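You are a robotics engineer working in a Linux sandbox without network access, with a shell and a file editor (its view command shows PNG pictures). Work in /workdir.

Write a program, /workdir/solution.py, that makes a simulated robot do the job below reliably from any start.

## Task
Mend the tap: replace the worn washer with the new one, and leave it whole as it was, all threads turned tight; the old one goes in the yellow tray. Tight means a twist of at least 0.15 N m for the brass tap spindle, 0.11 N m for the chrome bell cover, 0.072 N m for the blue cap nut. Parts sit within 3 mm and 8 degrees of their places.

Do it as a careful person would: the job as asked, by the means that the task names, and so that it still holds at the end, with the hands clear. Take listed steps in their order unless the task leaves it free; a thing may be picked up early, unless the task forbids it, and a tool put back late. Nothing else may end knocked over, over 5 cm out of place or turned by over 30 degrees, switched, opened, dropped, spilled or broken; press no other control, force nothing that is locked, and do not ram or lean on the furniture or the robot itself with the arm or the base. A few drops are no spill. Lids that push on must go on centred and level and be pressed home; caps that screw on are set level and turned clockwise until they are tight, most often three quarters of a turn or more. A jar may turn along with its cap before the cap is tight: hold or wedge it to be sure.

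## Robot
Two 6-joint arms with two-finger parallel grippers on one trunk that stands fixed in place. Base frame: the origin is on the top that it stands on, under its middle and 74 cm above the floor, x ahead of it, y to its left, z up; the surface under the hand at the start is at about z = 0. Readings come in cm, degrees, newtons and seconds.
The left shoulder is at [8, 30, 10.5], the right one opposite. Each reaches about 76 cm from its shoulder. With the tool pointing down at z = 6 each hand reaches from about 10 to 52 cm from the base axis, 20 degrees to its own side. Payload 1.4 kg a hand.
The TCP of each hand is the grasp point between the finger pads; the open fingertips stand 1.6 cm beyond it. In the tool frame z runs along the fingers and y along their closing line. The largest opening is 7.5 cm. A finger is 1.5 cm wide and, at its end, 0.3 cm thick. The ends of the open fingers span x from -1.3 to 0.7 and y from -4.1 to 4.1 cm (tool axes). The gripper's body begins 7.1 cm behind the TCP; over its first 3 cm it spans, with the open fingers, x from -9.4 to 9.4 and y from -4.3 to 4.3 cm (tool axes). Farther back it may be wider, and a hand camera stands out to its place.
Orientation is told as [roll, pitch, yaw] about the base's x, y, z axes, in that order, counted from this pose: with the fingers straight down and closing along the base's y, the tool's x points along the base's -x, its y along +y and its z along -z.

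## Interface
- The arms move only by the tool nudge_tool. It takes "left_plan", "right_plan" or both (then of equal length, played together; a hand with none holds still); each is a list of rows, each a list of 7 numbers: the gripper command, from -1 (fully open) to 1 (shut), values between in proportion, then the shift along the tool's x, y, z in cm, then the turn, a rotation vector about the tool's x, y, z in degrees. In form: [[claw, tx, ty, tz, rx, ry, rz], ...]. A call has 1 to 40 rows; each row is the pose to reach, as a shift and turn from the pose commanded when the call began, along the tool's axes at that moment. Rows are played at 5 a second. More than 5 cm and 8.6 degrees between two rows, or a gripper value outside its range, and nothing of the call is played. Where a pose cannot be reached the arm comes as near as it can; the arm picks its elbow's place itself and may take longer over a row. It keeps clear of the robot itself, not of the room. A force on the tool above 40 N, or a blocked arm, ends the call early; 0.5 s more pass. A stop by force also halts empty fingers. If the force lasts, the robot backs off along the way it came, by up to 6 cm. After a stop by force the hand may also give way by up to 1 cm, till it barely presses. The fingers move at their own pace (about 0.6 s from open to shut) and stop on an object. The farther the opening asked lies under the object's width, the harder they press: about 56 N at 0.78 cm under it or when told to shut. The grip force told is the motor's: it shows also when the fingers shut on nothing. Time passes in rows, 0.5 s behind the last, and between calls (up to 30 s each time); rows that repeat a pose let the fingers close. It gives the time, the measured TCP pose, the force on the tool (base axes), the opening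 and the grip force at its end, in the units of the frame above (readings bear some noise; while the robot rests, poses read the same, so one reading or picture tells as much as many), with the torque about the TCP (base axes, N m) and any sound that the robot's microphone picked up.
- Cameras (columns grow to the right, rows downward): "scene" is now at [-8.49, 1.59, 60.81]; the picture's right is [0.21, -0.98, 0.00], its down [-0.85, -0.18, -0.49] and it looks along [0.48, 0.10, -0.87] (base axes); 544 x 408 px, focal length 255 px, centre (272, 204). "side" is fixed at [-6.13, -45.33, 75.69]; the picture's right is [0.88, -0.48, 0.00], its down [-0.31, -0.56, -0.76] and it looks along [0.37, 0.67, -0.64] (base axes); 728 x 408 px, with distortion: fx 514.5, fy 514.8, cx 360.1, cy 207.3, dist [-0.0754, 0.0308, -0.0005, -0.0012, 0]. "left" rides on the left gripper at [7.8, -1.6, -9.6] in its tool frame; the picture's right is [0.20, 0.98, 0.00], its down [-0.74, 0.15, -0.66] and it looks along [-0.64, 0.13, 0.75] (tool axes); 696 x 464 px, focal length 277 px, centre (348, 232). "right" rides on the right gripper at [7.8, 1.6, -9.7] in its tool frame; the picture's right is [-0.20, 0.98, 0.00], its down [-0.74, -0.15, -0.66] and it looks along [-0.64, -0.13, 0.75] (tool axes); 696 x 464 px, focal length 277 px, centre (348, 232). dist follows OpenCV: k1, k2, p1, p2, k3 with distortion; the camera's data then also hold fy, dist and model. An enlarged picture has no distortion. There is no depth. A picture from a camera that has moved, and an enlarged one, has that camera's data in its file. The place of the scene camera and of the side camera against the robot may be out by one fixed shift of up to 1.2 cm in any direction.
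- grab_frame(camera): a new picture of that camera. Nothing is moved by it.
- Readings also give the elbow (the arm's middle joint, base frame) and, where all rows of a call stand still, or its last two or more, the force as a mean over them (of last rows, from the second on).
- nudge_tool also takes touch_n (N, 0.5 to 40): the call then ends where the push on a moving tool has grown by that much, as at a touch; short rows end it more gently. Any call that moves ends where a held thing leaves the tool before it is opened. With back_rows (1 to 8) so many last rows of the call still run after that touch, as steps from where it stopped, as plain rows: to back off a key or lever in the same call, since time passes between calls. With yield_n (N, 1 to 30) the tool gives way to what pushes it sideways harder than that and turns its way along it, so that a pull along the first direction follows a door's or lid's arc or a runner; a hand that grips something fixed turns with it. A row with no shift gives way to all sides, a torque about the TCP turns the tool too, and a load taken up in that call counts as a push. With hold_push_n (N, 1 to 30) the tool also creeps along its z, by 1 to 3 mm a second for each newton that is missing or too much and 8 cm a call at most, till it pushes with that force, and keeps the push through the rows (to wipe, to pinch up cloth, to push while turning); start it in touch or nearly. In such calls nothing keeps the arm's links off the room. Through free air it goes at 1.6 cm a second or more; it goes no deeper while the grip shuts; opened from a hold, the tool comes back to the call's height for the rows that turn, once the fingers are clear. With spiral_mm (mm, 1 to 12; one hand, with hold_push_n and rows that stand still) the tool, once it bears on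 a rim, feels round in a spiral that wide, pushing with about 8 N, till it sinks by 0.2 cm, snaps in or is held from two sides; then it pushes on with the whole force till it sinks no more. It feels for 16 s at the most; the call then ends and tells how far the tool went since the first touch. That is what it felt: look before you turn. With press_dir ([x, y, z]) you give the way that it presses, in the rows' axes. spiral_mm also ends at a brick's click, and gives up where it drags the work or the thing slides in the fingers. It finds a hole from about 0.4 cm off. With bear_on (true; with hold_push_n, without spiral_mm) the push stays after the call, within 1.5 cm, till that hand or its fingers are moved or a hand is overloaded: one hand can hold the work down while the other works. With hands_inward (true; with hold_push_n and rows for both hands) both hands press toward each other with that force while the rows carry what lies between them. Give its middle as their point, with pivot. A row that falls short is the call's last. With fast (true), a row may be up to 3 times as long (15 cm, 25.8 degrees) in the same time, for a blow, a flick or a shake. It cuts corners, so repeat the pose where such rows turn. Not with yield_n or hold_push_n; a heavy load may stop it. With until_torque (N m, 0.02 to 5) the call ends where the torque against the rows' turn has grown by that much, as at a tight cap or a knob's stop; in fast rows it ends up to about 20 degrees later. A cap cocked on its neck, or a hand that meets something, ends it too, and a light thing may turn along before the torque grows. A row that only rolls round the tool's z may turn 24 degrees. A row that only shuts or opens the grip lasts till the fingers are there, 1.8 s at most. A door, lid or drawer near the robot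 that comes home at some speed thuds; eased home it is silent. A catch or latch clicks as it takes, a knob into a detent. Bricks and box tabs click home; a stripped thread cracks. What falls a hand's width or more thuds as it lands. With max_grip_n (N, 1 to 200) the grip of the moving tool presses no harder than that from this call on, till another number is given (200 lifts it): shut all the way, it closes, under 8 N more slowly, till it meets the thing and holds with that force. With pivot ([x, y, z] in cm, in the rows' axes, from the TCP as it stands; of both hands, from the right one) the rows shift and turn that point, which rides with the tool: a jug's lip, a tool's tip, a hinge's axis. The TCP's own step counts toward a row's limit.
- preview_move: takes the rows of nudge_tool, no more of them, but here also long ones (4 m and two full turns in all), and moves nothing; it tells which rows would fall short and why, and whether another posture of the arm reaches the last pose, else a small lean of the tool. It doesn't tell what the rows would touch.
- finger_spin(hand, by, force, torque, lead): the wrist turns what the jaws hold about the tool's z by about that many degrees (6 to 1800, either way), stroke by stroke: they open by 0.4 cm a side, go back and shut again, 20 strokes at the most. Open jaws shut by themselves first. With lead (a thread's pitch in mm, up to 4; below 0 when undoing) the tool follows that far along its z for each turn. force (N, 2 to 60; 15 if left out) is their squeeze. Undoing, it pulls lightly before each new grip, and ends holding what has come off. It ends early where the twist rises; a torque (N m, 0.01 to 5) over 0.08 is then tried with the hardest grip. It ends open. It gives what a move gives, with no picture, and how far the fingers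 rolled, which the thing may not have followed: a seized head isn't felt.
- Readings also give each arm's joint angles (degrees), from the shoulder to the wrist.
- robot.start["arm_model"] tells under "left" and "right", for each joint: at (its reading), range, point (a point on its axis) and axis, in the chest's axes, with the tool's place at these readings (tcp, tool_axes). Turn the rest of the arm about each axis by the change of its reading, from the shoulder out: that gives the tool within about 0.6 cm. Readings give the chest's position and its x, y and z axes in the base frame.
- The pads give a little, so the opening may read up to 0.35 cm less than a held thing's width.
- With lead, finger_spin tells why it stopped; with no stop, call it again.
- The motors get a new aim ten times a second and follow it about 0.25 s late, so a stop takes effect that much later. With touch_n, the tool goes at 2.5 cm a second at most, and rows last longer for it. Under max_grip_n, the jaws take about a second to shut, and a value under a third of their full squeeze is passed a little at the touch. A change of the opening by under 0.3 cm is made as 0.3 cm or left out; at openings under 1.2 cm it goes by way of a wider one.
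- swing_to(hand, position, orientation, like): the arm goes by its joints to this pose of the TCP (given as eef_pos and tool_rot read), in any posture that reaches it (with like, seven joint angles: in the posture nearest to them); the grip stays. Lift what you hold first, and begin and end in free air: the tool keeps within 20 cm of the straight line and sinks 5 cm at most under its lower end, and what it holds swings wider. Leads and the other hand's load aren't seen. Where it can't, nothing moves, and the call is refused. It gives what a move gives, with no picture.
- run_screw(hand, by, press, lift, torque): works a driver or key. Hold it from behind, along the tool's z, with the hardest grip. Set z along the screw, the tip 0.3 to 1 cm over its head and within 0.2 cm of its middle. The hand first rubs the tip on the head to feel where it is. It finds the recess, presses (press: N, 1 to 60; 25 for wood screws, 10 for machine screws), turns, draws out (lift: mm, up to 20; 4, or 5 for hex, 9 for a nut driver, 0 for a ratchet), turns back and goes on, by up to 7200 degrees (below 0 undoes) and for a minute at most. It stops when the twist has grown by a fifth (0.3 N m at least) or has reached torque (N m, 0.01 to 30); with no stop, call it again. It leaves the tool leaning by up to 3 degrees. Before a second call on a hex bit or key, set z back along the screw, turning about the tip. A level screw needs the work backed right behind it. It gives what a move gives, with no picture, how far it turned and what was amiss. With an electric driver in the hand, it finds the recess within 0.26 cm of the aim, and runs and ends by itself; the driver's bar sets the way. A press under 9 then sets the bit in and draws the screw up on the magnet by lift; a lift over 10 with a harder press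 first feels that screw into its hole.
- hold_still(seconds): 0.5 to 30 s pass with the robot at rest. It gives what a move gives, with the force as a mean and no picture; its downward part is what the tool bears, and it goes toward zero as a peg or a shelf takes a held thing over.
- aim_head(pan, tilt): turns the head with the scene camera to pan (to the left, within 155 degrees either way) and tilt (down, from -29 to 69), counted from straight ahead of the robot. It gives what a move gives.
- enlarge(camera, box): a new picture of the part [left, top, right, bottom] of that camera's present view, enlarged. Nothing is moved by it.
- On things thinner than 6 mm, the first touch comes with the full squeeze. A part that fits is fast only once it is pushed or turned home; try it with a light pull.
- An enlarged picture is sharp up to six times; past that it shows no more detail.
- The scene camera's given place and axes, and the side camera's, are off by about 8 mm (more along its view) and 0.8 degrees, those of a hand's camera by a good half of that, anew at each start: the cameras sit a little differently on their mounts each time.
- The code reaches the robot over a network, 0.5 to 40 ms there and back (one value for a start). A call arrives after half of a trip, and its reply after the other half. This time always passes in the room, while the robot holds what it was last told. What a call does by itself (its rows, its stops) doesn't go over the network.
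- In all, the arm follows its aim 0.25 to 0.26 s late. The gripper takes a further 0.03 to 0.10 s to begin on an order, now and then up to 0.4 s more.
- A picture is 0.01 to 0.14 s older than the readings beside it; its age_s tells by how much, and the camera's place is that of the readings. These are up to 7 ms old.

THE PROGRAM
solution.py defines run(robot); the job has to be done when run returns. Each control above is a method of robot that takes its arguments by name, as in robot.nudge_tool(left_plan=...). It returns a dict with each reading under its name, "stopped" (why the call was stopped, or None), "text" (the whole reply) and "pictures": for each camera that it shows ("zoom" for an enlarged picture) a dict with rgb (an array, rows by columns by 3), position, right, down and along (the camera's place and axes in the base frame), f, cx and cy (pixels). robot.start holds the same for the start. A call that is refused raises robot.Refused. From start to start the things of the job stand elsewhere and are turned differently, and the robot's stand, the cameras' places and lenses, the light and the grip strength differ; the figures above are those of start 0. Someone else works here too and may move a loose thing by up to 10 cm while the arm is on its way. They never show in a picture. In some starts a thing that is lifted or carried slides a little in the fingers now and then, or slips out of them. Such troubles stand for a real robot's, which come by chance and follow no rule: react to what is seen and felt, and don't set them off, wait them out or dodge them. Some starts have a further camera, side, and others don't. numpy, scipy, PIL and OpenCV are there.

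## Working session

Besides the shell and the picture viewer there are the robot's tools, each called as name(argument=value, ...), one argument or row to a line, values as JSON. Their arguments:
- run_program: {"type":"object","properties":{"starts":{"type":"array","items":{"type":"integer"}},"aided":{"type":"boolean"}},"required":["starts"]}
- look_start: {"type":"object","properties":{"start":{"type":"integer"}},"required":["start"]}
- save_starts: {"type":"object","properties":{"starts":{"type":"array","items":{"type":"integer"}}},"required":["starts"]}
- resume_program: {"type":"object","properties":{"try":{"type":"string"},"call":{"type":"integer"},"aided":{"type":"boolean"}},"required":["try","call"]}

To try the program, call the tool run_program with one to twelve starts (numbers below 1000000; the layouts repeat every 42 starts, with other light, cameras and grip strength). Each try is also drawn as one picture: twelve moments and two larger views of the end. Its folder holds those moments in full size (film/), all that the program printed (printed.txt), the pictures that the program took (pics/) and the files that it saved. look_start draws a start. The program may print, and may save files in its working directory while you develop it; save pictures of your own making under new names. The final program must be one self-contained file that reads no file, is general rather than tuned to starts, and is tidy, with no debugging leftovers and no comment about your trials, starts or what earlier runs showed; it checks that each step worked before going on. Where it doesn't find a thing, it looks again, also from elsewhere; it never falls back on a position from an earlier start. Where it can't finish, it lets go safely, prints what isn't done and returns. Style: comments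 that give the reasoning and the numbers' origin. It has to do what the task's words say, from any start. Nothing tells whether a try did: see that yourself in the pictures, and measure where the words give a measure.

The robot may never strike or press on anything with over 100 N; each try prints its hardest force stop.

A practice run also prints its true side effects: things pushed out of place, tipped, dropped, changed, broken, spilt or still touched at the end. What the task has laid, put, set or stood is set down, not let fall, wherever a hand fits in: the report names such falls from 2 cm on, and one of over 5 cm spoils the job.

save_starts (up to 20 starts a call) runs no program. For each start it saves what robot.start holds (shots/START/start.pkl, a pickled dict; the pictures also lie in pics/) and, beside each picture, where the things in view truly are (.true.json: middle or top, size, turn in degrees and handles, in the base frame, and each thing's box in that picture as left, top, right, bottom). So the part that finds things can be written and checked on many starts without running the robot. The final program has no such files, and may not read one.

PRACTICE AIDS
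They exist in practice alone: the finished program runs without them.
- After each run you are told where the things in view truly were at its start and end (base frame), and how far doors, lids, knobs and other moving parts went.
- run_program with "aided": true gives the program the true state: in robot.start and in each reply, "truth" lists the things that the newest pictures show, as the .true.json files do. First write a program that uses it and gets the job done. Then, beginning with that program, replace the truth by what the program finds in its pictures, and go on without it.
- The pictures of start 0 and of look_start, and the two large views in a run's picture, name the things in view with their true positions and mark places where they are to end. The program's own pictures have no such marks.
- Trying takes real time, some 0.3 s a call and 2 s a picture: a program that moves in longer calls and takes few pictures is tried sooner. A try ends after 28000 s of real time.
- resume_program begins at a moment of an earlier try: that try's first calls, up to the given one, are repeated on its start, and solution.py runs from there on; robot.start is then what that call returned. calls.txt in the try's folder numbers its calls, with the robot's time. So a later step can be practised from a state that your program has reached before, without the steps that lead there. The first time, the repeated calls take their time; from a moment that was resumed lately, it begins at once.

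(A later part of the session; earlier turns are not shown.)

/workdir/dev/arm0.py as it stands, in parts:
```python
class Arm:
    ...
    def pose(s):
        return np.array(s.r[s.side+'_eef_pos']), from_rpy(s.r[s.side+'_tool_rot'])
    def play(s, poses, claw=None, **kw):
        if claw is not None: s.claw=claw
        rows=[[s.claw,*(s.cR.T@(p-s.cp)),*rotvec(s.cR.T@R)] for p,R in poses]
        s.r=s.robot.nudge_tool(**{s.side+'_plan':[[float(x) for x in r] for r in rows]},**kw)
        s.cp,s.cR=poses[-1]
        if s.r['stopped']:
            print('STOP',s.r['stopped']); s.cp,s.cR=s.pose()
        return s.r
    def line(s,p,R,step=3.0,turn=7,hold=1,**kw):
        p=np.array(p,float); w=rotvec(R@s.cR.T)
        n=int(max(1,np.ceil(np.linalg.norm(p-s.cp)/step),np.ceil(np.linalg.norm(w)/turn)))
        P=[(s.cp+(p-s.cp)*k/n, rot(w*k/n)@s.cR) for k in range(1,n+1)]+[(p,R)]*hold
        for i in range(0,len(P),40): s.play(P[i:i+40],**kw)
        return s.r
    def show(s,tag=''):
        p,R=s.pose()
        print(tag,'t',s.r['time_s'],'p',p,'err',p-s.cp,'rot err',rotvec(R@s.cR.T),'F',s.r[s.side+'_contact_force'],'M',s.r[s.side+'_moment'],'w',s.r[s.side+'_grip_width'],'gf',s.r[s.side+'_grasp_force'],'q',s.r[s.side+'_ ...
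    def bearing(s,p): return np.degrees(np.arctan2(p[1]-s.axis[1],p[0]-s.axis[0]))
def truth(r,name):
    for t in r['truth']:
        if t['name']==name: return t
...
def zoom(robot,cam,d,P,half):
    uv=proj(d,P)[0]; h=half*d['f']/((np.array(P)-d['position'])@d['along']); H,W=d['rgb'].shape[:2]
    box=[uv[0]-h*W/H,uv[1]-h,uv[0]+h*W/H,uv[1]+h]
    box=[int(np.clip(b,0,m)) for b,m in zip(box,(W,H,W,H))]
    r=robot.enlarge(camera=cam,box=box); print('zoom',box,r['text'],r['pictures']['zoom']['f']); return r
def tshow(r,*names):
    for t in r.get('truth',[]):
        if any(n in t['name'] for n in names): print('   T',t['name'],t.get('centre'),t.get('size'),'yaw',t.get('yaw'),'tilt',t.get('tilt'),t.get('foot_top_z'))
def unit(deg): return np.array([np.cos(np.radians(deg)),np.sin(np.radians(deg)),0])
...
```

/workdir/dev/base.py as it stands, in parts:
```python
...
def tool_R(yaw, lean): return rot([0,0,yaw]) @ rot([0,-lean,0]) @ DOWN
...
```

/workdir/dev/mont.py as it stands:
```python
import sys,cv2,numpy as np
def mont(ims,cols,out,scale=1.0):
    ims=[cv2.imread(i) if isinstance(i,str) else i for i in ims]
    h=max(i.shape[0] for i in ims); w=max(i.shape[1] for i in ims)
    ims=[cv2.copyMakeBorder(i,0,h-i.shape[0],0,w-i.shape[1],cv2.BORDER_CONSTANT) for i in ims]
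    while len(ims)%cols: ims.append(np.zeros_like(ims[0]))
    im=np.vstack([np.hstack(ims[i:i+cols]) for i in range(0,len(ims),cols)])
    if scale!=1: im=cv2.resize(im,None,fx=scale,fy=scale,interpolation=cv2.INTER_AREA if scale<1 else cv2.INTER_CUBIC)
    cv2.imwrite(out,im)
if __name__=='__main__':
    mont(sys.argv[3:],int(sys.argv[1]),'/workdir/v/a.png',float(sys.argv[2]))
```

View /workdir/v/a.png

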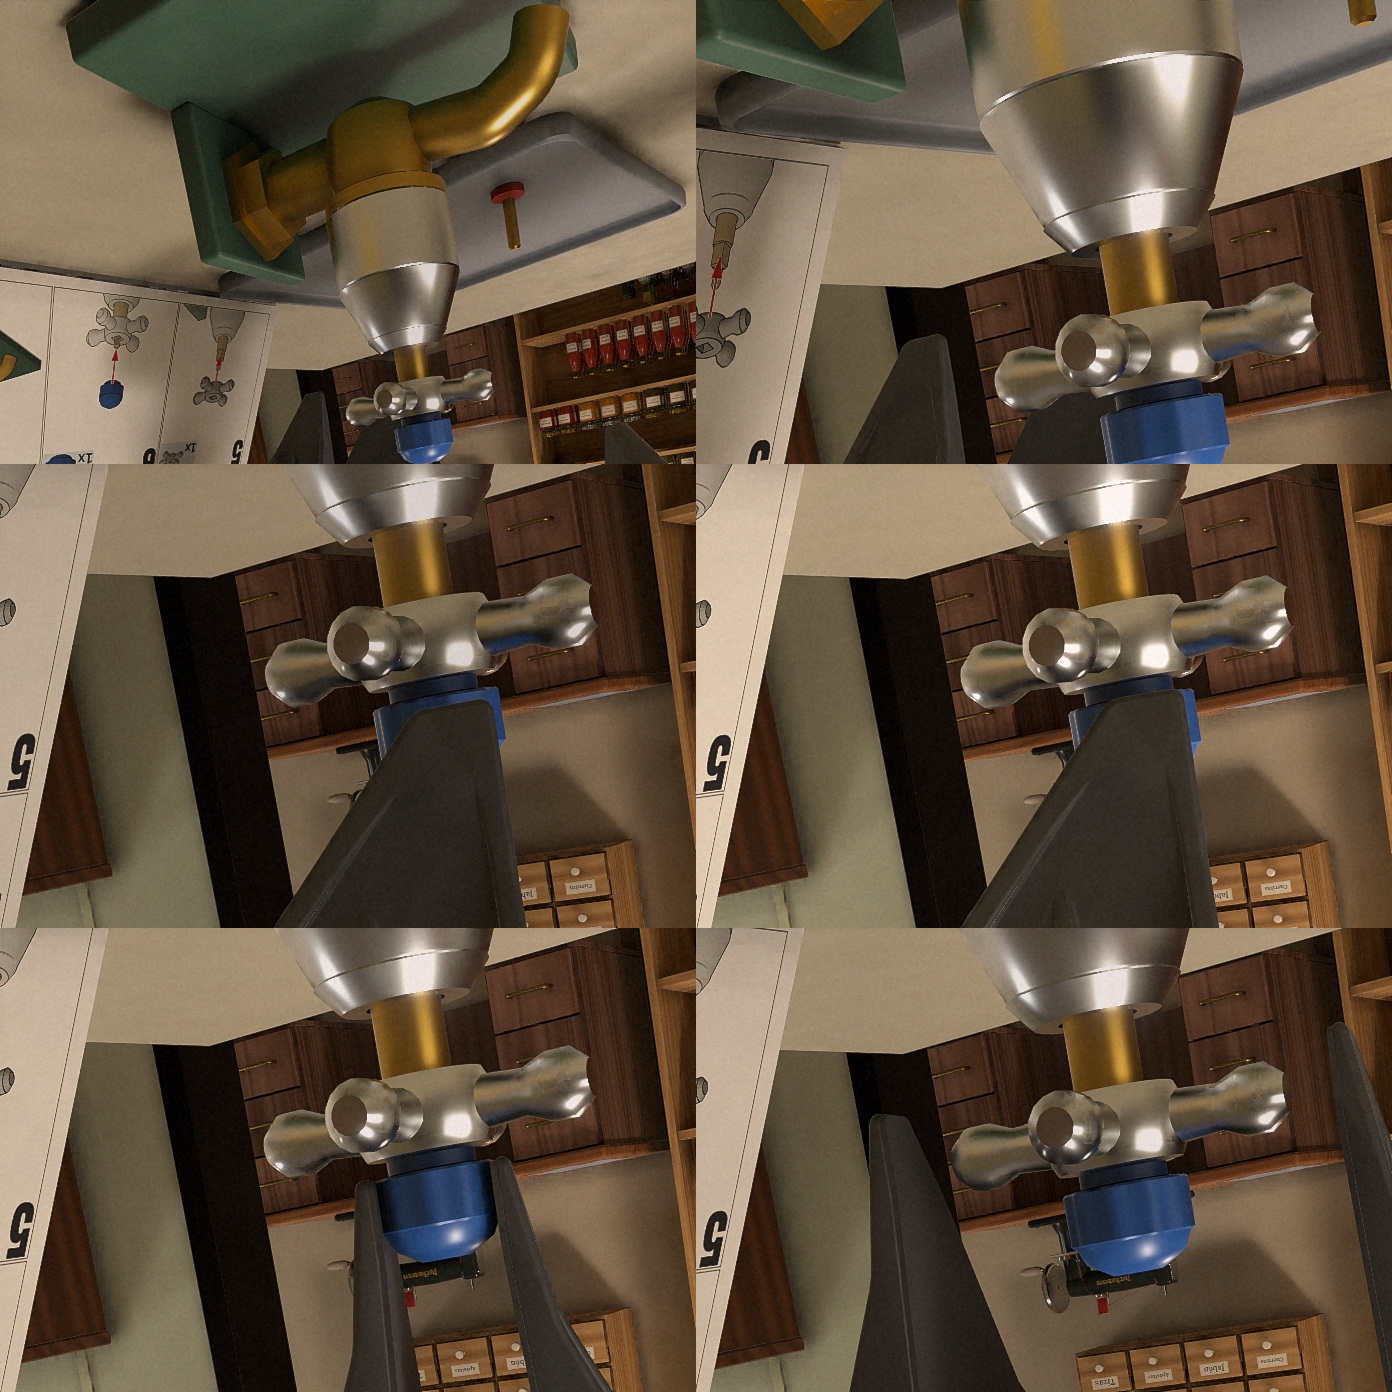

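```bash
cd /workdir; cat >> dev/arm0.py <<'E'
Z=np.array([0,0,1.0])
def claw_for(w): return float(np.clip(1-w/3.75,-1,1))
def at(p,yaw,lean,g):
    R=tool_R(yaw,lean); return np.array(p,float)-R@np.array(g,float),R
def arc(L,p,y0,y1,lean,g,rise=0,hold=0,**kw):
    n=int(np.ceil(abs(y1-y0)/8))
    P=[at(p+Z*rise*k/n,y0+(y1-y0)*k/n,lean,g) for k in range(1,n+1)]
    return L.play(P+[P[-1]]*hold,**kw)
def grip(L,w,n=2,**kw): return L.play([(L.cp,L.cR)]*n,claw=claw_for(w),**kw)
def T(robot,*names,cam='scene'):
    r=robot.grab_frame(camera=cam); tshow(r,*names); return r
E
cat > dev/e3.py <<'E'
def undo(robot,L,name,p,y,lean,g,w,pitch,force,nmax):
    p=np.array(p,float)
    L.line(*at(p,y-50,lean,g),claw=claw_for(w))
    for k in range(nmax):
        grip(L,0,max_grip_n=force); L.show('grip')
        arc(L,p,y-50,y+50,lean,g,rise=pitch/3.6); p=p+Z*pitch/3.6; L.show('turned')
        z0=L.pose()[0][2]
        L.line(L.cp+0.6*Z,L.cR); L.show('pull')
        T(robot,name,'holder',cam='left')
        if L.pose()[0][2]-z0>0.35: print('FREE after',k+1); return p+0.6*Z
        L.line(L.cp-0.6*Z,L.cR)
        grip(L,w)
        arc(L,p,y+50,y-50,lean,g,hold=1)
    return None
def run(robot):
    L=Arm(robot,'left'); Rr=Arm(robot,'right')
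    c=np.array(truth(robot.start,'blue cap nut')['centre']); c[2]=0
    y=L.bearing(c); yr=Rr.bearing(c)
    Rr.line(c-16*unit(yr)+17*Z,tool_R(yr,62)); Rr.show('obs')
    d=robot.grab_frame(camera='right')['pictures']['right']
    L.line(L.cp+[0,0,7],tool_R(0,20))
    g=[0.1,0,1.1]; lean=16
    L.line(*at(c+17*Z,y-50,lean,g))
    p=undo(robot,L,'cap',c+14.15*Z,y,lean,g,3.4,0.1,20,14)
    zoom(robot,'right',d,c+14.5*Z,4)
    L.line(*at(c+17*Z,y+50,lean,g)); L.line(*at(c+17*Z,y,lean,g))
    zoom(robot,'right',d,c+15.5*Z,4)
    T(robot,'cap','handle',cam='left')
E
cat dev/base.py dev/arm0.py dev/e3.py > solution.py
```

```text
(no output)
```

run_program(
  starts=[7],
  aided=true,
)

```text
start 7: the program ran to its end; ended at 174 s after 108 calls; force stops 0; side effects: none; picture: runs/007_start7/film.png
truly, at the start (base frame, cm): tap in its holder middle [28.7, 16.3, 3.6], turned -95.0 degrees; new washer middle [30.8, 35.8, 2.2], turned -83.0 degrees; chrome cross handle middle [28.8, 16.3, 12.7], turned -95.0 degrees; chrome bell cover middle [28.8, 16.3, 8.6], turned -95.0 degrees; blue cap nut middle [28.8, 16.3, 14.2], turned -95.0 degrees; canilla scrap top [36.5, -9.2, 0.4], turned -104.0 degrees; grey parts tray middle [37.1, 41.5, 0.9], turned -83.0 degrees; yellow tray middle [36.5, -9.2, 0.9], turned -104.0 degrees; tap leaflet middle [62.8, 21.0, 13.3], turned -89.0 degrees
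truly, at the end (base frame, cm): tap in its holder middle [28.7, 16.3, 3.6], turned -95.0 degrees; new washer middle [30.8, 35.8, 2.2], turned -83.0 degrees; chrome cross handle middle [28.9, 16.3, 12.7], turned -96.0 degrees; brass tap spindle middle [28.8, 16.3, 10.2], turned -95.0 degrees; chrome bell cover middle [28.8, 16.3, 8.6], turned -95.0 degrees; blue cap nut middle [28.8, 16.3, 14.5], turned -156.0 degrees; canilla scrap top [36.5, -9.2, 0.4], turned -104.0 degrees; yellow tray middle [36.5, -9.2, 0.9], turned -104.0 degrees; grey parts tray middle [37.1, 41.5, 0.9], turned -83.0 degrees; tap leaflet middle [62.8, 21.0, 13.3], turned -89.0 degrees
.04] rot err [-0.18 -0.81  0.02] F [0.2, 0.8, 0.1] M [0.01, -0.1, 0.01] w 1.98 gf 17.4 q [30.2, -4.7, 0.0, 101.3, 72.4, 78.0, -49.7]
turned t 139.4 p [28.46 16.   15.54] err [-0.14 -0.23 -0.03] rot err [-1.04  0.39 -0.94] F [-0.6, 0.6, 0.4] M [0.04, 0.03, -0.03] w 1.96 gf 16.7 q [31.8, -4.8, 0.0, 101.3, 72.9, 101.1, 49.0]
pull t 140.3 p [28.46 15.95 15.57] err [-0.14 -0.28 -0.6 ] rot err [-0.39  1.45 -0.47] F [-0.7, 0.3, -1.0] M [-0.13, -0.03, -0.02] w 1.95 gf 15.9 q [31.9, -3.6, 0.0, 100.1, 74.2, 101.2, 49.5]
   T tap in its holder [28.7, 16.3, 3.6] [14.0, 13.3, 7.1] yaw -95.0 tilt 0 [0.0, 7.1]
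   T blue cap nut [28.8, 16.3, 14.4] [2.1, 2.1, 1.8] yaw 6.0 tilt 0 [13.6, 15.3]
grip t 147.7 p [28.99 16.44 15.5 ] err [ 0.22 -0.06 -0.07] rot err [ 0.22 -0.74 -0.08] F [2.5, -1.8, 0.8] M [0.0, -0.08, 0.01] w 2.02 gf 17.3 q [30.3, -4.6, 0.0, 101.3, 72.5, 78.2, -49.8]
turned t 150.8 p [28.4  16.01 15.5 ] err [-0.2  -0.22 -0.1 ] rot err [-1.14  0.35 -0.57] F [-2.2, 0.6, 0.7] M [0.05, 0.0, -0.05] w 2.02 gf 17.1 q [31.8, -5.0, 0.0, 101.6, 72.8, 101.1, 49.3]
pull t 151.7 p [28.36 15.97 15.56] err [-0.24 -0.26 -0.64] rot err [-0.6   1.17 -0.45] F [0.2, -0.1, -3.7] M [-0.08, -0.02, -0.02] w 2.0 gf 16.9 q [32.0, -4.0, 0.0, 100.5, 74.0, 101.1, 49.6]
   T tap in its holder [28.7, 16.3, 3.6] [14.0, 13.3, 7.1] yaw -95.0 tilt 0 [0.0, 7.1]
   T blue cap nut [28.8, 16.3, 14.5] [2.1, 2.1, 1.8] yaw 103.0 tilt 0 [13.6, 15.3]
grip t 158.7 p [29.03 16.43 15.55] err [ 0.26 -0.07 -0.05] rot err [ 0.12 -0.76 -0.18] F [0.5, -1.0, 1.1] M [0.06, -0.16, 0.04] w 2.04 gf 16.4 q [30.2, -4.5, 0.0, 100.9, 72.8, 78.1, -50.0]
turned t 161.8 p [28.43 15.99 15.6 ] err [-0.17 -0.24 -0.02] rot err [-1.1   0.26 -0.57] F [-0.8, 1.6, 0.3] M [-0.04, -0.02, -0.01] w 2.04 gf 16.3 q [32.0, -4.9, 0.0, 101.2, 73.0, 101.2, 49.4]
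pull t 162.7 p [28.44 15.99 15.64] err [-0.16 -0.24 -0.58] rot err [-0.66  1.04 -0.38] F [-0.1, 1.0, -3.5] M [-0.02, -0.01, -0.05] w 2.03 gf 16.1 q [31.9, -4.0, 0.0, 100.3, 74.0, 101.2, 49.6]
   T tap in its holder [28.7, 16.3, 3.6] [14.0, 13.3, 7.1] yaw -95.0 tilt 0 [0.0, 7.1]
   T blue cap nut [28.8, 16.3, 14.5] [2.1, 2.1, 1.8] yaw -156.0 tilt 0 [13.6, 15.4]
zoom [297, 122, 418, 203] 5.73 times; it has an f, cx and cy of its own 1585.5
zoom [299, 133, 419, 213] 5.80 times; it has an f, cx and cy of its own 1605.3
   T chrome cross handle [28.9, 16.3, 12.7] [5.8, 5.8, 1.2] yaw -96.0 tilt 0 [12.1, 13.3]
   T blue cap nut [28.8, 16.3, 14.5] [2.1, 2.1, 1.8] yaw -156.0 tilt 0 [13.6, 15.4]
```

```bash
cd /workdir; R=$(ls -d runs/* | tail -1); cut -c1-150 $R/printed.txt | grep -v holder | head -60; python3 dev/mont.py 2 1 $(ls $R/pics/*zoom.png | head -6)  $(ls $R/pics/*left.png | tail -2); tail -3 $R/calls.txt
```

```text
obs t 3.4 p [21.71  1.99 17.41] err [-0.02  0.04  0.41] rot err [ 0.22  0.21 -0.15] F [0.2, -1.9, -0.9] M [0.01, 0.01, 0.03] w 7.5 gf 0.0 q [63.9, -23
grip t 10.6 p [28.98 16.58 15.17] err [ 0.21  0.08 -0.06] rot err [ 0.16 -0.36  0.11] F [0.2, -0.5, -0.6] M [-0.02, -0.14, 0.04] w 1.95 gf 17.9 q [29.
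turned t 13.7 p [28.17 15.91 15.19] err [-0.43 -0.32 -0.07] rot err [-1.08  0.79 -0.61] F [-2.0, 1.4, -0.2] M [-0.01, 0.02, -0.06] w 1.9 gf 16.9 q [32
pull t 14.6 p [28.19 15.93 15.22] err [-0.41 -0.3  -0.64] rot err [-0.7   1.45 -0.45] F [-1.3, 0.3, -4.1] M [-0.09, -0.01, -0.03] w 1.9 gf 16.9 q [32.
   T blue cap nut [28.8, 16.3, 14.2] [2.1, 2.1, 1.8] yaw 0.0 tilt 0 [13.3, 15.1]
grip t 22.3 p [28.98 16.56 15.25] err [ 0.21  0.06 -0.01] rot err [ 0.2  -0.65 -0.01] F [0.5, -0.2, 0.4] M [-0.04, -0.02, 0.0] w 1.98 gf 18.0 q [30.1,
turned t 25.4 p [28.34 15.99 15.29] err [-0.26 -0.24 -0.  ] rot err [-1.02  0.6  -0.71] F [-1.8, 0.8, 0.0] M [-0.02, 0.0, -0.01] w 1.96 gf 16.7 q [31.
pull t 26.4 p [28.33 15.98 15.33] err [-0.27 -0.25 -0.56] rot err [-0.63  1.26 -0.55] F [-1.1, 0.3, -4.2] M [-0.05, 0.06, -0.05] w 1.96 gf 16.0 q [31.
   T blue cap nut [28.8, 16.3, 14.2] [2.1, 2.1, 1.8] yaw 96.0 tilt 0 [13.4, 15.1]
grip t 33.6 p [29.07 16.42 15.27] err [ 0.3  -0.08 -0.02] rot err [ 0.04 -0.87  0.05] F [-0.3, 0.6, 0.1] M [0.01, -0.11, 0.0] w 2.02 gf 16.1 q [30.2, 
turned t 36.7 p [28.43 15.96 15.33] err [-0.17 -0.27  0.01] rot err [-0.99  0.51 -0.71] F [-0.1, -1.2, 1.3] M [-0.06, 0.04, -0.04] w 2.02 gf 16.0 q [3
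pull t 37.6 p [28.46 15.98 15.35] err [-0.14 -0.25 -0.57] rot err [-0.78  0.79 -0.33] F [-2.3, 1.6, -5.8] M [-0.05, -0.05, -0.04] w 2.02 gf 16.3 q [31
   T blue cap nut [28.8, 16.3, 14.2] [2.1, 2.1, 1.8] yaw -165.0 tilt 0 [13.4, 15.1]
grip t 44.8 p [29.   16.49 15.28] err [ 0.23 -0.01 -0.04] rot err [ 0.02 -0.78 -0.08] F [0.3, -0.4, -0.5] M [0.08, -0.06, -0.01] w 2.04 gf 16.7 q [30.
turned t 47.9 p [28.37 16.01 15.3 ] err [-0.23 -0.22 -0.05] rot err [-1.2   0.54 -0.67] F [-2.5, 0.6, 0.3] M [-0.12, -0.04, -0.04] w 2.04 gf 17.1 q [3
pull t 48.8 p [28.36 15.98 15.35] err [-0.24 -0.25 -0.6 ] rot err [-0.58  1.39 -0.33] F [-1.4, 0.3, -4.6] M [-0.08, -0.02, -0.01] w 2.03 gf 16.5 q [31
   T blue cap nut [28.8, 16.3, 14.3] [2.1, 2.1, 1.8] yaw -65.0 tilt 0 [13.4, 15.1]
grip t 56.1 p [28.98 16.47 15.31] err [ 0.21 -0.03 -0.04] rot err [ 0.3  -0.63 -0.01] F [0.6, 0.2, 0.2] M [0.01, 0.02, 0.01] w 1.98 gf 18.1 q [30.2, -
turned t 59.2 p [28.39 16.   15.35] err [-0.21 -0.23 -0.02] rot err [-1.17  0.44 -0.47] F [-1.5, 0.3, 0.8] M [0.06, 0.03, -0.04] w 1.96 gf 17.1 q [31.
pull t 60.1 p [28.4  15.98 15.39] err [-0.2  -0.25 -0.58] rot err [-0.75  1.01 -0.51] F [-0.7, -0.4, -4.6] M [-0.05, 0.01, -0.03] w 1.95 gf 17.0 q [31
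   T blue cap nut [28.8, 16.3, 14.3] [2.1, 2.1, 1.8] yaw 37.0 tilt 0 [13.4, 15.2]
grip t 67.3 p [29.04 16.44 15.4 ] err [ 0.27 -0.06  0.03] rot err [ 0.12 -0.76 -0.08] F [-0.3, 1.0, 1.2] M [-0.02, -0.09, 0.02] w 1.91 gf 18.0 q [30.2
turned t 70.4 p [28.38 15.95 15.43] err [-0.22 -0.28  0.03] rot err [-1.07  0.16 -0.67] F [-2.3, 2.4, 0.1] M [-0.1, 0.03, -0.05] w 1.91 gf 17.8 q [32.
pull t 71.3 p [28.41 16.   15.46] err [-0.19 -0.23 -0.54] rot err [-0.69  0.82 -0.31] F [-0.8, -1.2, -2.3] M [0.04, 0.05, -0.04] w 1.91 gf 17.5 q [31.
   T blue cap nut [28.8, 16.3, 14.3] [2.1, 2.1, 1.8] yaw 135.0 tilt 0 [13.4, 15.2]
grip t 78.6 p [28.99 16.55 15.37] err [ 0.22  0.05 -0.03] rot err [ 0.42 -0.71  0.02] F [-0.3, 1.0, 0.3] M [0.02, -0.13, 0.03] w 1.98 gf 16.4 q [30.2,
turned t 82.2 p [28.35 15.99 15.43] err [-0.25 -0.24  0.  ] rot err [-0.96  0.73 -0.49] F [-1.0, -1.1, 0.2] M [0.09, 0.02, -0.01] w 1.96 gf 18.0 q [31
pull t 83.1 p [28.33 15.94 15.46] err [-0.27 -0.29 -0.57] rot err [-0.69  1.14 -0.28] F [-1.5, 0.6, -4.3] M [-0.09, 0.04, -0.02] w 1.96 gf 17.2 q [32.
   T blue cap nut [28.8, 16.3, 14.3] [2.1, 2.1, 1.8] yaw -128.0 tilt 0 [13.5, 15.2]
grip t 90.3 p [29.02 16.52 15.29] err [ 0.25  0.02 -0.14] rot err [ 0.32 -0.73 -0.08] F [-0.6, -0.6, -1.0] M [0.0, -0.09, 0.01] w 2.02 gf 15.8 q [30.2
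turned t 93.9 p [28.38 15.96 15.33] err [-0.22 -0.27 -0.13] rot err [-0.93  0.63 -0.29] F [-1.6, 0.0, -1.0] M [-0.11, -0.01, 0.01] w 2.02 gf 17.8 q [3
pull t 94.8 p [28.37 15.92 15.38] err [-0.23 -0.31 -0.68] rot err [-0.3   1.48 -0.15] F [0.4, 0.1, -5.5] M [-0.07, -0.02, 0.03] w 2.02 gf 18.2 q [32.2
   T blue cap nut [28.8, 16.3, 14.4] [2.1, 2.1, 1.8] yaw -29.0 tilt 0 [13.5, 15.2]
grip t 102.1 p [29.06 16.48 15.53] err [ 0.29 -0.02  0.07] rot err [ 0.12 -0.76  0.02] F [0.2, -0.5, 0.7] M [0.05, -0.08, 0.03] w 2.02 gf 17.4 q [30.1
turned t 105.2 p [28.47 16.   15.56] err [-0.13 -0.23  0.08] rot err [-0.86  0.13 -0.62] F [-3.0, 1.7, 0.8] M [-0.1, -0.09, -0.03] w 2.02 gf 17.6 q [3
pull t 106.1 p [28.42 15.95 15.6 ] err [-0.18 -0.28 -0.48] rot err [-0.51  0.88 -0.35] F [-0.3, 1.1, -3.5] M [-0.03, -0.03, -0.03] w 2.02 gf 17.1 q [3
   T blue cap nut [28.8, 16.3, 14.4] [2.1, 2.1, 1.8] yaw 71.0 tilt 0 [13.5, 15.3]
grip t 113.1 p [29.02 16.5  15.43] err [ 0.25 -0.   -0.05] rot err [ 0.2  -0.65 -0.01] F [-1.0, -0.3, 0.0] M [0.04, -0.07, 0.0] w 1.98 gf 16.5 q [30.2
turned t 116.2 p [28.34 15.97 15.48] err [-0.26 -0.26 -0.03] rot err [-1.2   0.54 -0.37] F [-1.0, -0.8, 1.8] M [-0.01, -0.04, -0.04] w 1.96 gf 15.8 q 
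pull t 117.6 p [28.34 15.95 15.52] err [-0.26 -0.28 -0.59] rot err [-0.88  1.07 -0.23] F [-1.4, 0.2, -4.8] M [-0.01, 0.09, -0.05] w 1.94 gf 16.8 q [31
   T blue cap nut [28.8, 16.3, 14.4] [2.1, 2.1, 1.8] yaw 174.0 tilt 0 [13.5, 15.3]
grip t 125.1 p [29.02 16.5  15.44] err [ 0.25 -0.   -0.07] rot err [ 0.12 -0.76 -0.08] F [0.8, -1.0, 0.9] M [0.01, 0.0, 0.01] w 1.92 gf 17.1 q [30.1, 
turned t 128.2 p [28.37 16.   15.46] err [-0.23 -0.23 -0.08] rot err [-1.08  0.48 -0.44] F [-2.0, 0.6, 0.1] M [0.19, -0.02, -0.05] w 1.91 gf 16.9 q [3
pull t 129.1 p [28.37 15.99 15.49] err [-0.23 -0.24 -0.65] rot err [-0.81  0.89 -0.43] F [-1.3, -0.5, -2.8] M [0.06, 0.0, -0.08] w 1.91 gf 16.2 q [31.
   T blue cap nut [28.8, 16.3, 14.4] [2.1, 2.1, 1.8] yaw -90.0 tilt 0 [13.5, 15.3]
grip t 136.3 p [29.03 16.4  15.5 ] err [ 0.26 -0.1  -0.04] rot err [-0.18 -0.81  0.02] F [0.2, 0.8, 0.1] M [0.01, -0.1, 0.01] w 1.98 gf 17.4 q [30.2, 
turned t 139.4 p [28.46 16.   15.54] err [-0.14 -0.23 -0.03] rot err [-1.04  0.39 -0.94] F [-0.6, 0.6, 0.4] M [0.04, 0.03, -0.03] w 1.96 gf 16.7 q [31
pull t 140.3 p [28.46 15.95 15.57] err [-0.14 -0.28 -0.6 ] rot err [-0.39  1.45 -0.47] F [-0.7, 0.3, -1.0] M [-0.13, -0.03, -0.02] w 1.95 gf 15.9 q [3
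   T blue cap nut [28.8, 16.3, 14.4] [2.1, 2.1, 1.8] yaw 6.0 tilt 0 [13.6, 15.3]
grip t 147.7 p [28.99 16.44 15.5 ] err [ 0.22 -0.06 -0.07] rot err [ 0.22 -0.74 -0.08] F [2.5, -1.8, 0.8] M [0.0, -0.08, 0.01] w 2.02 gf 17.3 q [30.3,
turned t 150.8 p [28.4  16.01 15.5 ] err [-0.2  -0.22 -0.1 ] rot err [-1.14  0.35 -0.57] F [-2.2, 0.6, 0.7] M [0.05, 0.0, -0.05] w 2.02 gf 17.1 q [31.
pull t 151.7 p [28.36 15.97 15.56] err [-0.24 -0.26 -0.64] rot err [-0.6   1.17 -0.45] F [0.2, -0.1, -3.7] M [-0.08, -0.02, -0.02] w 2.0 gf 16.9 q [32
   T blue cap nut [28.8, 16.3, 14.5] [2.1, 2.1, 1.8] yaw 103.0 tilt 0 [13.6, 15.3]
grip t 158.7 p [29.03 16.43 15.55] err [ 0.26 -0.07 -0.05] rot err [ 0.12 -0.76 -0.18] F [0.5, -1.0, 1.1] M [0.06, -0.16, 0.04] w 2.04 gf 16.4 q [30.2
turned t 161.8 p [28.43 15.99 15.6 ] err [-0.17 -0.24 -0.02] rot err [-1.1   0.26 -0.57] F [-0.8, 1.6, 0.3] M [-0.04, -0.02, -0.01] w 2.04 gf 16.3 q [
pull t 162.7 p [28.44 15.99 15.64] err [-0.16 -0.24 -0.58] rot err [-0.66  1.04 -0.38] F [-0.1, 1.0, -3.5] M [-0.02, -0.01, -0.05] w 2.03 gf 16.1 q [3
   T blue cap nut [28.8, 16.3, 14.5] [2.1, 2.1, 1.8] yaw -156.0 tilt 0 [13.6, 15.4]
zoom [297, 122, 418, 203] 5.73 times; it has an f, cx and cy of its own 1585.5
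zoom [299, 133, 419, 213] 5.80 times; it has an f, cx and cy of its own 1605.3
   T chrome cross handle [28.9, 16.3, 12.7] [5.8, 5.8, 1.2] yaw -96.0 tilt 0 [12.1, 13.3]
106 174.1 s nudge_tool
107 174.1 s enlarge
108 174.1 s grab_frame
```

```bash
cd /workdir; cat > dev/e4.py <<'E'
def undo(robot,L,name,p,y,lean,g,w,pitch,force,nmax,first=0):
    p=np.array(p,float)
    L.line(*at(p,y-60,lean,g),claw=claw_for(w))
    for k in range(nmax):
        grip(L,0,max_grip_n=force)
        arc(L,p,y-60,y+60,lean,g,rise=pitch/3); p=p+Z*pitch/3
        M=L.r['left_moment'][2]
        if k>=first:
            z0=L.pose()[0][2]
            L.line(L.cp+0.7*Z,L.cR)
            t=truth(robot.grab_frame(camera='scene'),name)
            print(name,k+1,'w',L.r['left_grip_width'],'M',M,'dz %.2f'%(L.pose()[0][2]-z0),t and (t['centre'],t['yaw'],t['tilt']))
            if L.pose()[0][2]-z0>0.4: print('FREE after',k+1); return p+0.7*Z
            L.line(L.cp-0.7*Z,L.cR)
        grip(L,w)
        arc(L,p,y+60,y-60,lean,g,hold=1)
    raise SystemExit
def put(L,p,lean,g,w,top):
    y=L.bearing(p)
    L.line(*at([p[0],p[1],top],y,lean,g))
    L.line(*at(p+Z,y,lean,g)); L.line(*at(p-0.3*Z,y,lean,g),step=0.3); L.show('put')
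    grip(L,w); L.line(L.cp+6*Z,L.cR)
def run(robot):
    L=Arm(robot,'left'); Rr=Arm(robot,'right')
    c=np.array(truth(robot.start,'blue cap nut')['centre']); c[2]=0
    tr=np.array(truth(robot.start,'grey parts tray')['centre']); tr[2]=0.5
    y=L.bearing(c); yr=Rr.bearing(c)
    Rr.line(c-16*unit(yr)+19*Z,tool_R(yr,70))
    d=robot.grab_frame(camera='right')['pictures']['right']
    L.line(L.cp+[0,0,7],tool_R(0,20))
    g=[0.1,0,1.1]; lean=18
    L.line(*at(c+17*Z,y-60,lean,g))
    p=undo(robot,L,'blue cap nut',c+14.15*Z,y,lean,g,3.4,0.08,20,24,11)
    L.line(*at(c+17*Z,y,lean,g))
    zoom(robot,'right',d,c+15*Z,4); T(robot,'cap',cam='left')
    put(L,tr+[-8,7,0.85],lean,g,3.5,17)
    L.line(L.cp+10*Z,L.cR)
    h=truth(robot.start,'chrome cross handle')['yaw']+45
    yh=y+(h-y+45)%90-45
    L.line(*at(c+17*Z,yh,lean,g),claw=claw_for(5.5)); T(robot,'cap',cam='left')
    L.line(*at(c+12.6*Z,yh,lean,g),step=1); grip(L,0,max_grip_n=20); L.show('handle'); T(robot,'handle',cam='left')
    L.line(*at(c+16*Z,yh,lean,g),step=0.5); L.show('handle up'); T(robot,'handle',cam='left')
    zoom(robot,'right',d,c+14.5*Z,4)
    put(L,tr+[0,0,0.5],lean,g,5.5,16)
    L.line(L.cp+10*Z,L.cR)
    L.line(*at(c+17*Z,y,lean,g),claw=claw_for(6.5)); T(robot,'handle',cam='left')
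    zoom(robot,'right',d,c+12*Z,4)
    L.line(*at(c+12*Z,y-60,lean,g))
    p=undo(robot,L,'chrome bell cover',c+7.4*Z,y,lean,g,6.0,0.15,20,20)
    L.line(*at(p,y,lean,g)); T(robot,'bell',cam='left')
    L.line(*at(c+17*Z,y,lean,g),step=0.5); L.show('bell up'); T(robot,'bell',cam='left')
    zoom(robot,'right',d,c+10*Z,5)
    put(L,tr+[7,-7,1.2],lean,g,6.5,17)
    L.line(L.cp+10*Z,L.cR)
    L.line(*at(c+17*Z,y,lean,g),claw=claw_for(4.5)); T(robot,'bell','spindle',cam='left')
E
cat dev/base.py dev/arm0.py dev/e4.py > solution.py
```

```text
(no output)
```

run_program(
  starts=[7],
  aided=true,
)

```text
start 7: the program ran to its end; ended at 392 s after 210 calls; force stops 0; side effects: none; picture: runs/008_start7/film.png
truly, at the start (base frame, cm): tap in its holder middle [28.7, 16.3, 3.6], turned -95.0 degrees; new washer middle [30.8, 35.8, 2.2], turned -83.0 degrees; chrome cross handle middle [28.8, 16.3, 12.7], turned -95.0 degrees; chrome bell cover middle [28.8, 16.3, 8.6], turned -95.0 degrees; blue cap nut middle [28.8, 16.3, 14.2], turned -95.0 degrees; canilla scrap top [36.5, -9.2, 0.4], turned -104.0 degrees; grey parts tray middle [37.1, 41.5, 0.9], turned -83.0 degrees; yellow tray middle [36.5, -9.2, 0.9], turned -104.0 degrees; tap leaflet middle [62.8, 21.0, 13.3], turned -89.0 degrees
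truly, at the end (base frame, cm): tap in its holder middle [28.7, 16.3, 3.6], turned -95.0 degrees; new washer middle [30.4, 37.1, 2.2], turned -84.0 degrees; chrome cross handle middle [37.3, 41.9, 1.1], turned -23.0 degrees; brass tap spindle middle [28.8, 16.3, 10.2], turned -95.0 degrees; chrome bell cover middle [44.3, 34.6, 3.3], turned -5.0 degrees; blue cap nut middle [29.4, 49.3, 1.4], turned 19.0 degrees; canilla scrap top [36.5, -9.2, 0.4], turned -104.0 degrees; yellow tray middle [36.5, -9.2, 0.9], turned -104.0 degrees; grey parts tray middle [36.8, 42.9, 0.9], turned -84.0 degrees; tap leaflet middle [62.8, 21.0, 13.3], turned -89.0 degrees
3.81] err [ 0.23 -0.13  0.13] rot err [-0.46 -0.38 -0.2 ] F [0.7, -0.1, 1.1] M [0.0, 0.01, -0.04] w 2.61 gf 16.8 q [30.0, -8.4, 0.0, 108.9, 62.0, 83.7, -19.3]
   T chrome cross handle [28.8, 16.3, 12.7] [5.8, 5.8, 1.2] yaw -92.0 tilt 0 [12.1, 13.3]
handle up t 237.6 p [28.64 16.45 16.98] err [-0.   -0.04 -0.1 ] rot err [ 0.06 -0.07 -0.17] F [-1.2, -0.2, -1.6] M [-0.05, -0.01, -0.03] w 2.61 gf 16.5 q [30.3, -7.5, 0.0, 100.8, 69.7, 84.0, -19.1]
   T chrome cross handle [28.6, 16.4, 15.9] [5.8, 5.8, 1.2] yaw -92.0 tilt 1 [15.2, 16.5]
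zoom [287, 73, 416, 158] 5.39 times; it has an f, cx and cy of its own 1493.3
put t 243.9 p [36.92 41.35  2.36] err [ 0.05 -0.07  0.58] rot err [-0.21  0.03 -0.35] F [0.3, -1.1, 4.7] M [0.06, 0.13, 0.0] w 2.6 gf 16.4 q [-20.2, 9.9, 0.0, 117.0, 35.2, 89.8, -0.2]
   T chrome cross handle [37.3, 41.9, 1.1] [5.8, 5.8, 1.2] yaw -23.0 tilt 0 [0.5, 1.7]
zoom [280, 42, 413, 130] 5.23 times; it has an f, cx and cy of its own 1448.4
chrome bell cover 1 w 4.32 M -0.05 dz 0.06 ([28.8, 16.3, 8.6], 25.0, 0)
chrome bell cover 2 w 4.32 M -0.13 dz 0.03 ([28.8, 16.3, 8.7], 144.0, 0)
chrome bell cover 3 w 4.32 M 0.05 dz 0.03 ([28.8, 16.3, 8.7], -98.0, 0)
chrome bell cover 4 w 4.29 M -0.05 dz 0.03 ([28.8, 16.3, 8.8], 22.0, 0)
chrome bell cover 5 w 4.26 M -0.1 dz 0.06 ([28.8, 16.3, 8.8], 141.0, 0)
chrome bell cover 6 w 4.26 M -0.02 dz 0.04 ([28.8, 16.3, 8.9], -101.0, 0)
chrome bell cover 7 w 4.25 M -0.04 dz 0.05 ([28.8, 16.3, 8.9], 18.0, 0)
chrome bell cover 8 w 4.22 M -0.06 dz 0.04 ([28.8, 16.3, 9.0], 137.0, 0)
chrome bell cover 9 w 4.24 M -0.09 dz 0.03 ([28.8, 16.3, 9.0], -103.0, 0)
chrome bell cover 10 w 4.25 M -0.02 dz 0.44 ([28.8, 16.3, 9.5], 17.0, 1)
FREE after 10
   T chrome bell cover [28.8, 16.4, 9.8] [4.4, 4.4, 4.7] yaw -43.0 tilt 1 [7.4, 12.2]
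bell up t 379.9 p [28.68 16.35 17.99] err [ 0.09 -0.08 -0.09] rot err [0.18 0.12 0.13] F [-0.8, 1.0, -1.6] M [0.0, -0.03, 0.01] w 4.25 gf 17.9 q [31.1, -7.2, 0.0, 98.3, 71.1, 90.1, 0.1]
   T chrome bell cover [28.9, 16.3, 18.1] [4.4, 4.4, 4.7] yaw -43.0 tilt 1 [15.7, 20.5]
zoom [256, 4, 427, 118] 4.07 times; it has an f, cx and cy of its own 1126.6
put t 385.6 p [43.81 34.19  3.36] err [-0.05 -0.28  0.88] rot err [-0.01  0.1  -0.34] F [-0.5, 0.3, 6.2] M [-0.02, 0.06, 0.02] w 4.25 gf 17.4 q [-6.3, 19.7, 0.0, 102.1, 40.4, 90.0, 0.1]
   T brass tap spindle [28.8, 16.3, 10.2] [2.4, 2.8, 7.6] yaw -95.0 tilt 0 [6.4, 14.0]
   T chrome bell cover [44.3, 34.6, 3.3] [4.4, 4.4, 4.7] yaw -5.0 tilt 15 [0.4, 6.3]
```

```bash
cd /workdir; R=$(ls -d runs/* | tail -1); cut -c1-130 $R/printed.txt | head -24; python3 dev/mont.py 2 1 $(ls $R/pics/*zoom.png | head -6); tail -1 $R/calls.txt
```

```text
blue cap nut 12 w 1.99 M -0.07 dz 0.03 ([28.8, 16.3, 14.5], -113.0, 0)
blue cap nut 13 w 1.91 M -0.07 dz 0.03 ([28.8, 16.3, 14.5], 10.0, 0)
blue cap nut 14 w 2.0 M -0.03 dz 0.05 ([28.8, 16.3, 14.6], 131.0, 0)
blue cap nut 15 w 2.02 M -0.01 dz 0.05 ([28.8, 16.3, 14.6], -111.0, 0)
blue cap nut 16 w 1.91 M -0.02 dz 0.05 ([28.8, 16.3, 14.6], 9.0, 0)
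blue cap nut 17 w 2.0 M 0.03 dz 0.01 ([28.8, 16.3, 14.6], 131.0, 0)
blue cap nut 18 w 2.0 M -0.04 dz 0.04 ([28.8, 16.3, 14.7], -112.0, 0)
blue cap nut 19 w 1.91 M -0.06 dz 0.67 ([28.8, 16.4, 15.4], 9.0, 1)
FREE after 19
zoom [289, 79, 417, 164] 5.44 times; it has an f, cx and cy of its own 1505.0
   T blue cap nut [28.7, 16.2, 16.9] [2.1, 2.1, 1.8] yaw -50.0 tilt 1 [16.0, 17.8]
put t 223.8 p [29.04 48.28  2.5 ] err [ 0.13 -0.07  0.37] rot err [ 0.1  -0.43 -0.15] F [0.3, -0.5, 2.1] M [-0.02, 0.04, -0.02] w 
   T blue cap nut [29.5, 48.2, 1.4] [2.1, 2.1, 1.8] yaw 19.0 tilt 0 [0.5, 2.3]
handle t 235.5 p [28.87 16.36 13.81] err [ 0.23 -0.13  0.13] rot err [-0.46 -0.38 -0.2 ] F [0.7, -0.1, 1.1] M [0.0, 0.01, -0.04] w
   T chrome cross handle [28.8, 16.3, 12.7] [5.8, 5.8, 1.2] yaw -92.0 tilt 0 [12.1, 13.3]
handle up t 237.6 p [28.64 16.45 16.98] err [-0.   -0.04 -0.1 ] rot err [ 0.06 -0.07 -0.17] F [-1.2, -0.2, -1.6] M [-0.05, -0.01, 
   T chrome cross handle [28.6, 16.4, 15.9] [5.8, 5.8, 1.2] yaw -92.0 tilt 1 [15.2, 16.5]
zoom [287, 73, 416, 158] 5.39 times; it has an f, cx and cy of its own 1493.3
put t 243.9 p [36.92 41.35  2.36] err [ 0.05 -0.07  0.58] rot err [-0.21  0.03 -0.35] F [0.3, -1.1, 4.7] M [0.06, 0.13, 0.0] w 2.6
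   T chrome cross handle [37.3, 41.9, 1.1] [5.8, 5.8, 1.2] yaw -23.0 tilt 0 [0.5, 1.7]
zoom [280, 42, 413, 130] 5.23 times; it has an f, cx and cy of its own 1448.4
chrome bell cover 1 w 4.32 M -0.05 dz 0.06 ([28.8, 16.3, 8.6], 25.0, 0)
chrome bell cover 2 w 4.32 M -0.13 dz 0.03 ([28.8, 16.3, 8.7], 144.0, 0)
chrome bell cover 3 w 4.32 M 0.05 dz 0.03 ([28.8, 16.3, 8.7], -98.0, 0)
210 391.7 s grab_frame
```

```bash
cd /workdir; R=runs/008_start7; tail -22 $R/calls.txt | tr '\n' ';'; python3 dev/mont.py 3 0.8 $(ls $R/pics/*zoom.png | head -4) $(ls $R/pics/*left.png | tail -8)
```

```text
189 360.6 s nudge_tool;190 360.6 s grab_frame;191 361.5 s nudge_tool;192 362.6 s nudge_tool;193 366.3 s nudge_tool;194 368.8 s nudge_tool;195 372.3 s nudge_tool;196 373.2 s nudge_tool;197 373.2 s grab_frame;198 375.8 s nudge_tool;199 375.8 s grab_frame;200 379.9 s nudge_tool;201 379.9 s grab_frame;202 379.9 s enlarge;203 382.2 s nudge_tool;204 383.9 s nudge_tool;205 385.6 s nudge_tool;206 386.7 s nudge_tool;207 387.9 s nudge_tool;208 389.4 s nudge_tool;209 391.7 s nudge_tool;210 391.7 s grab_frame;
```

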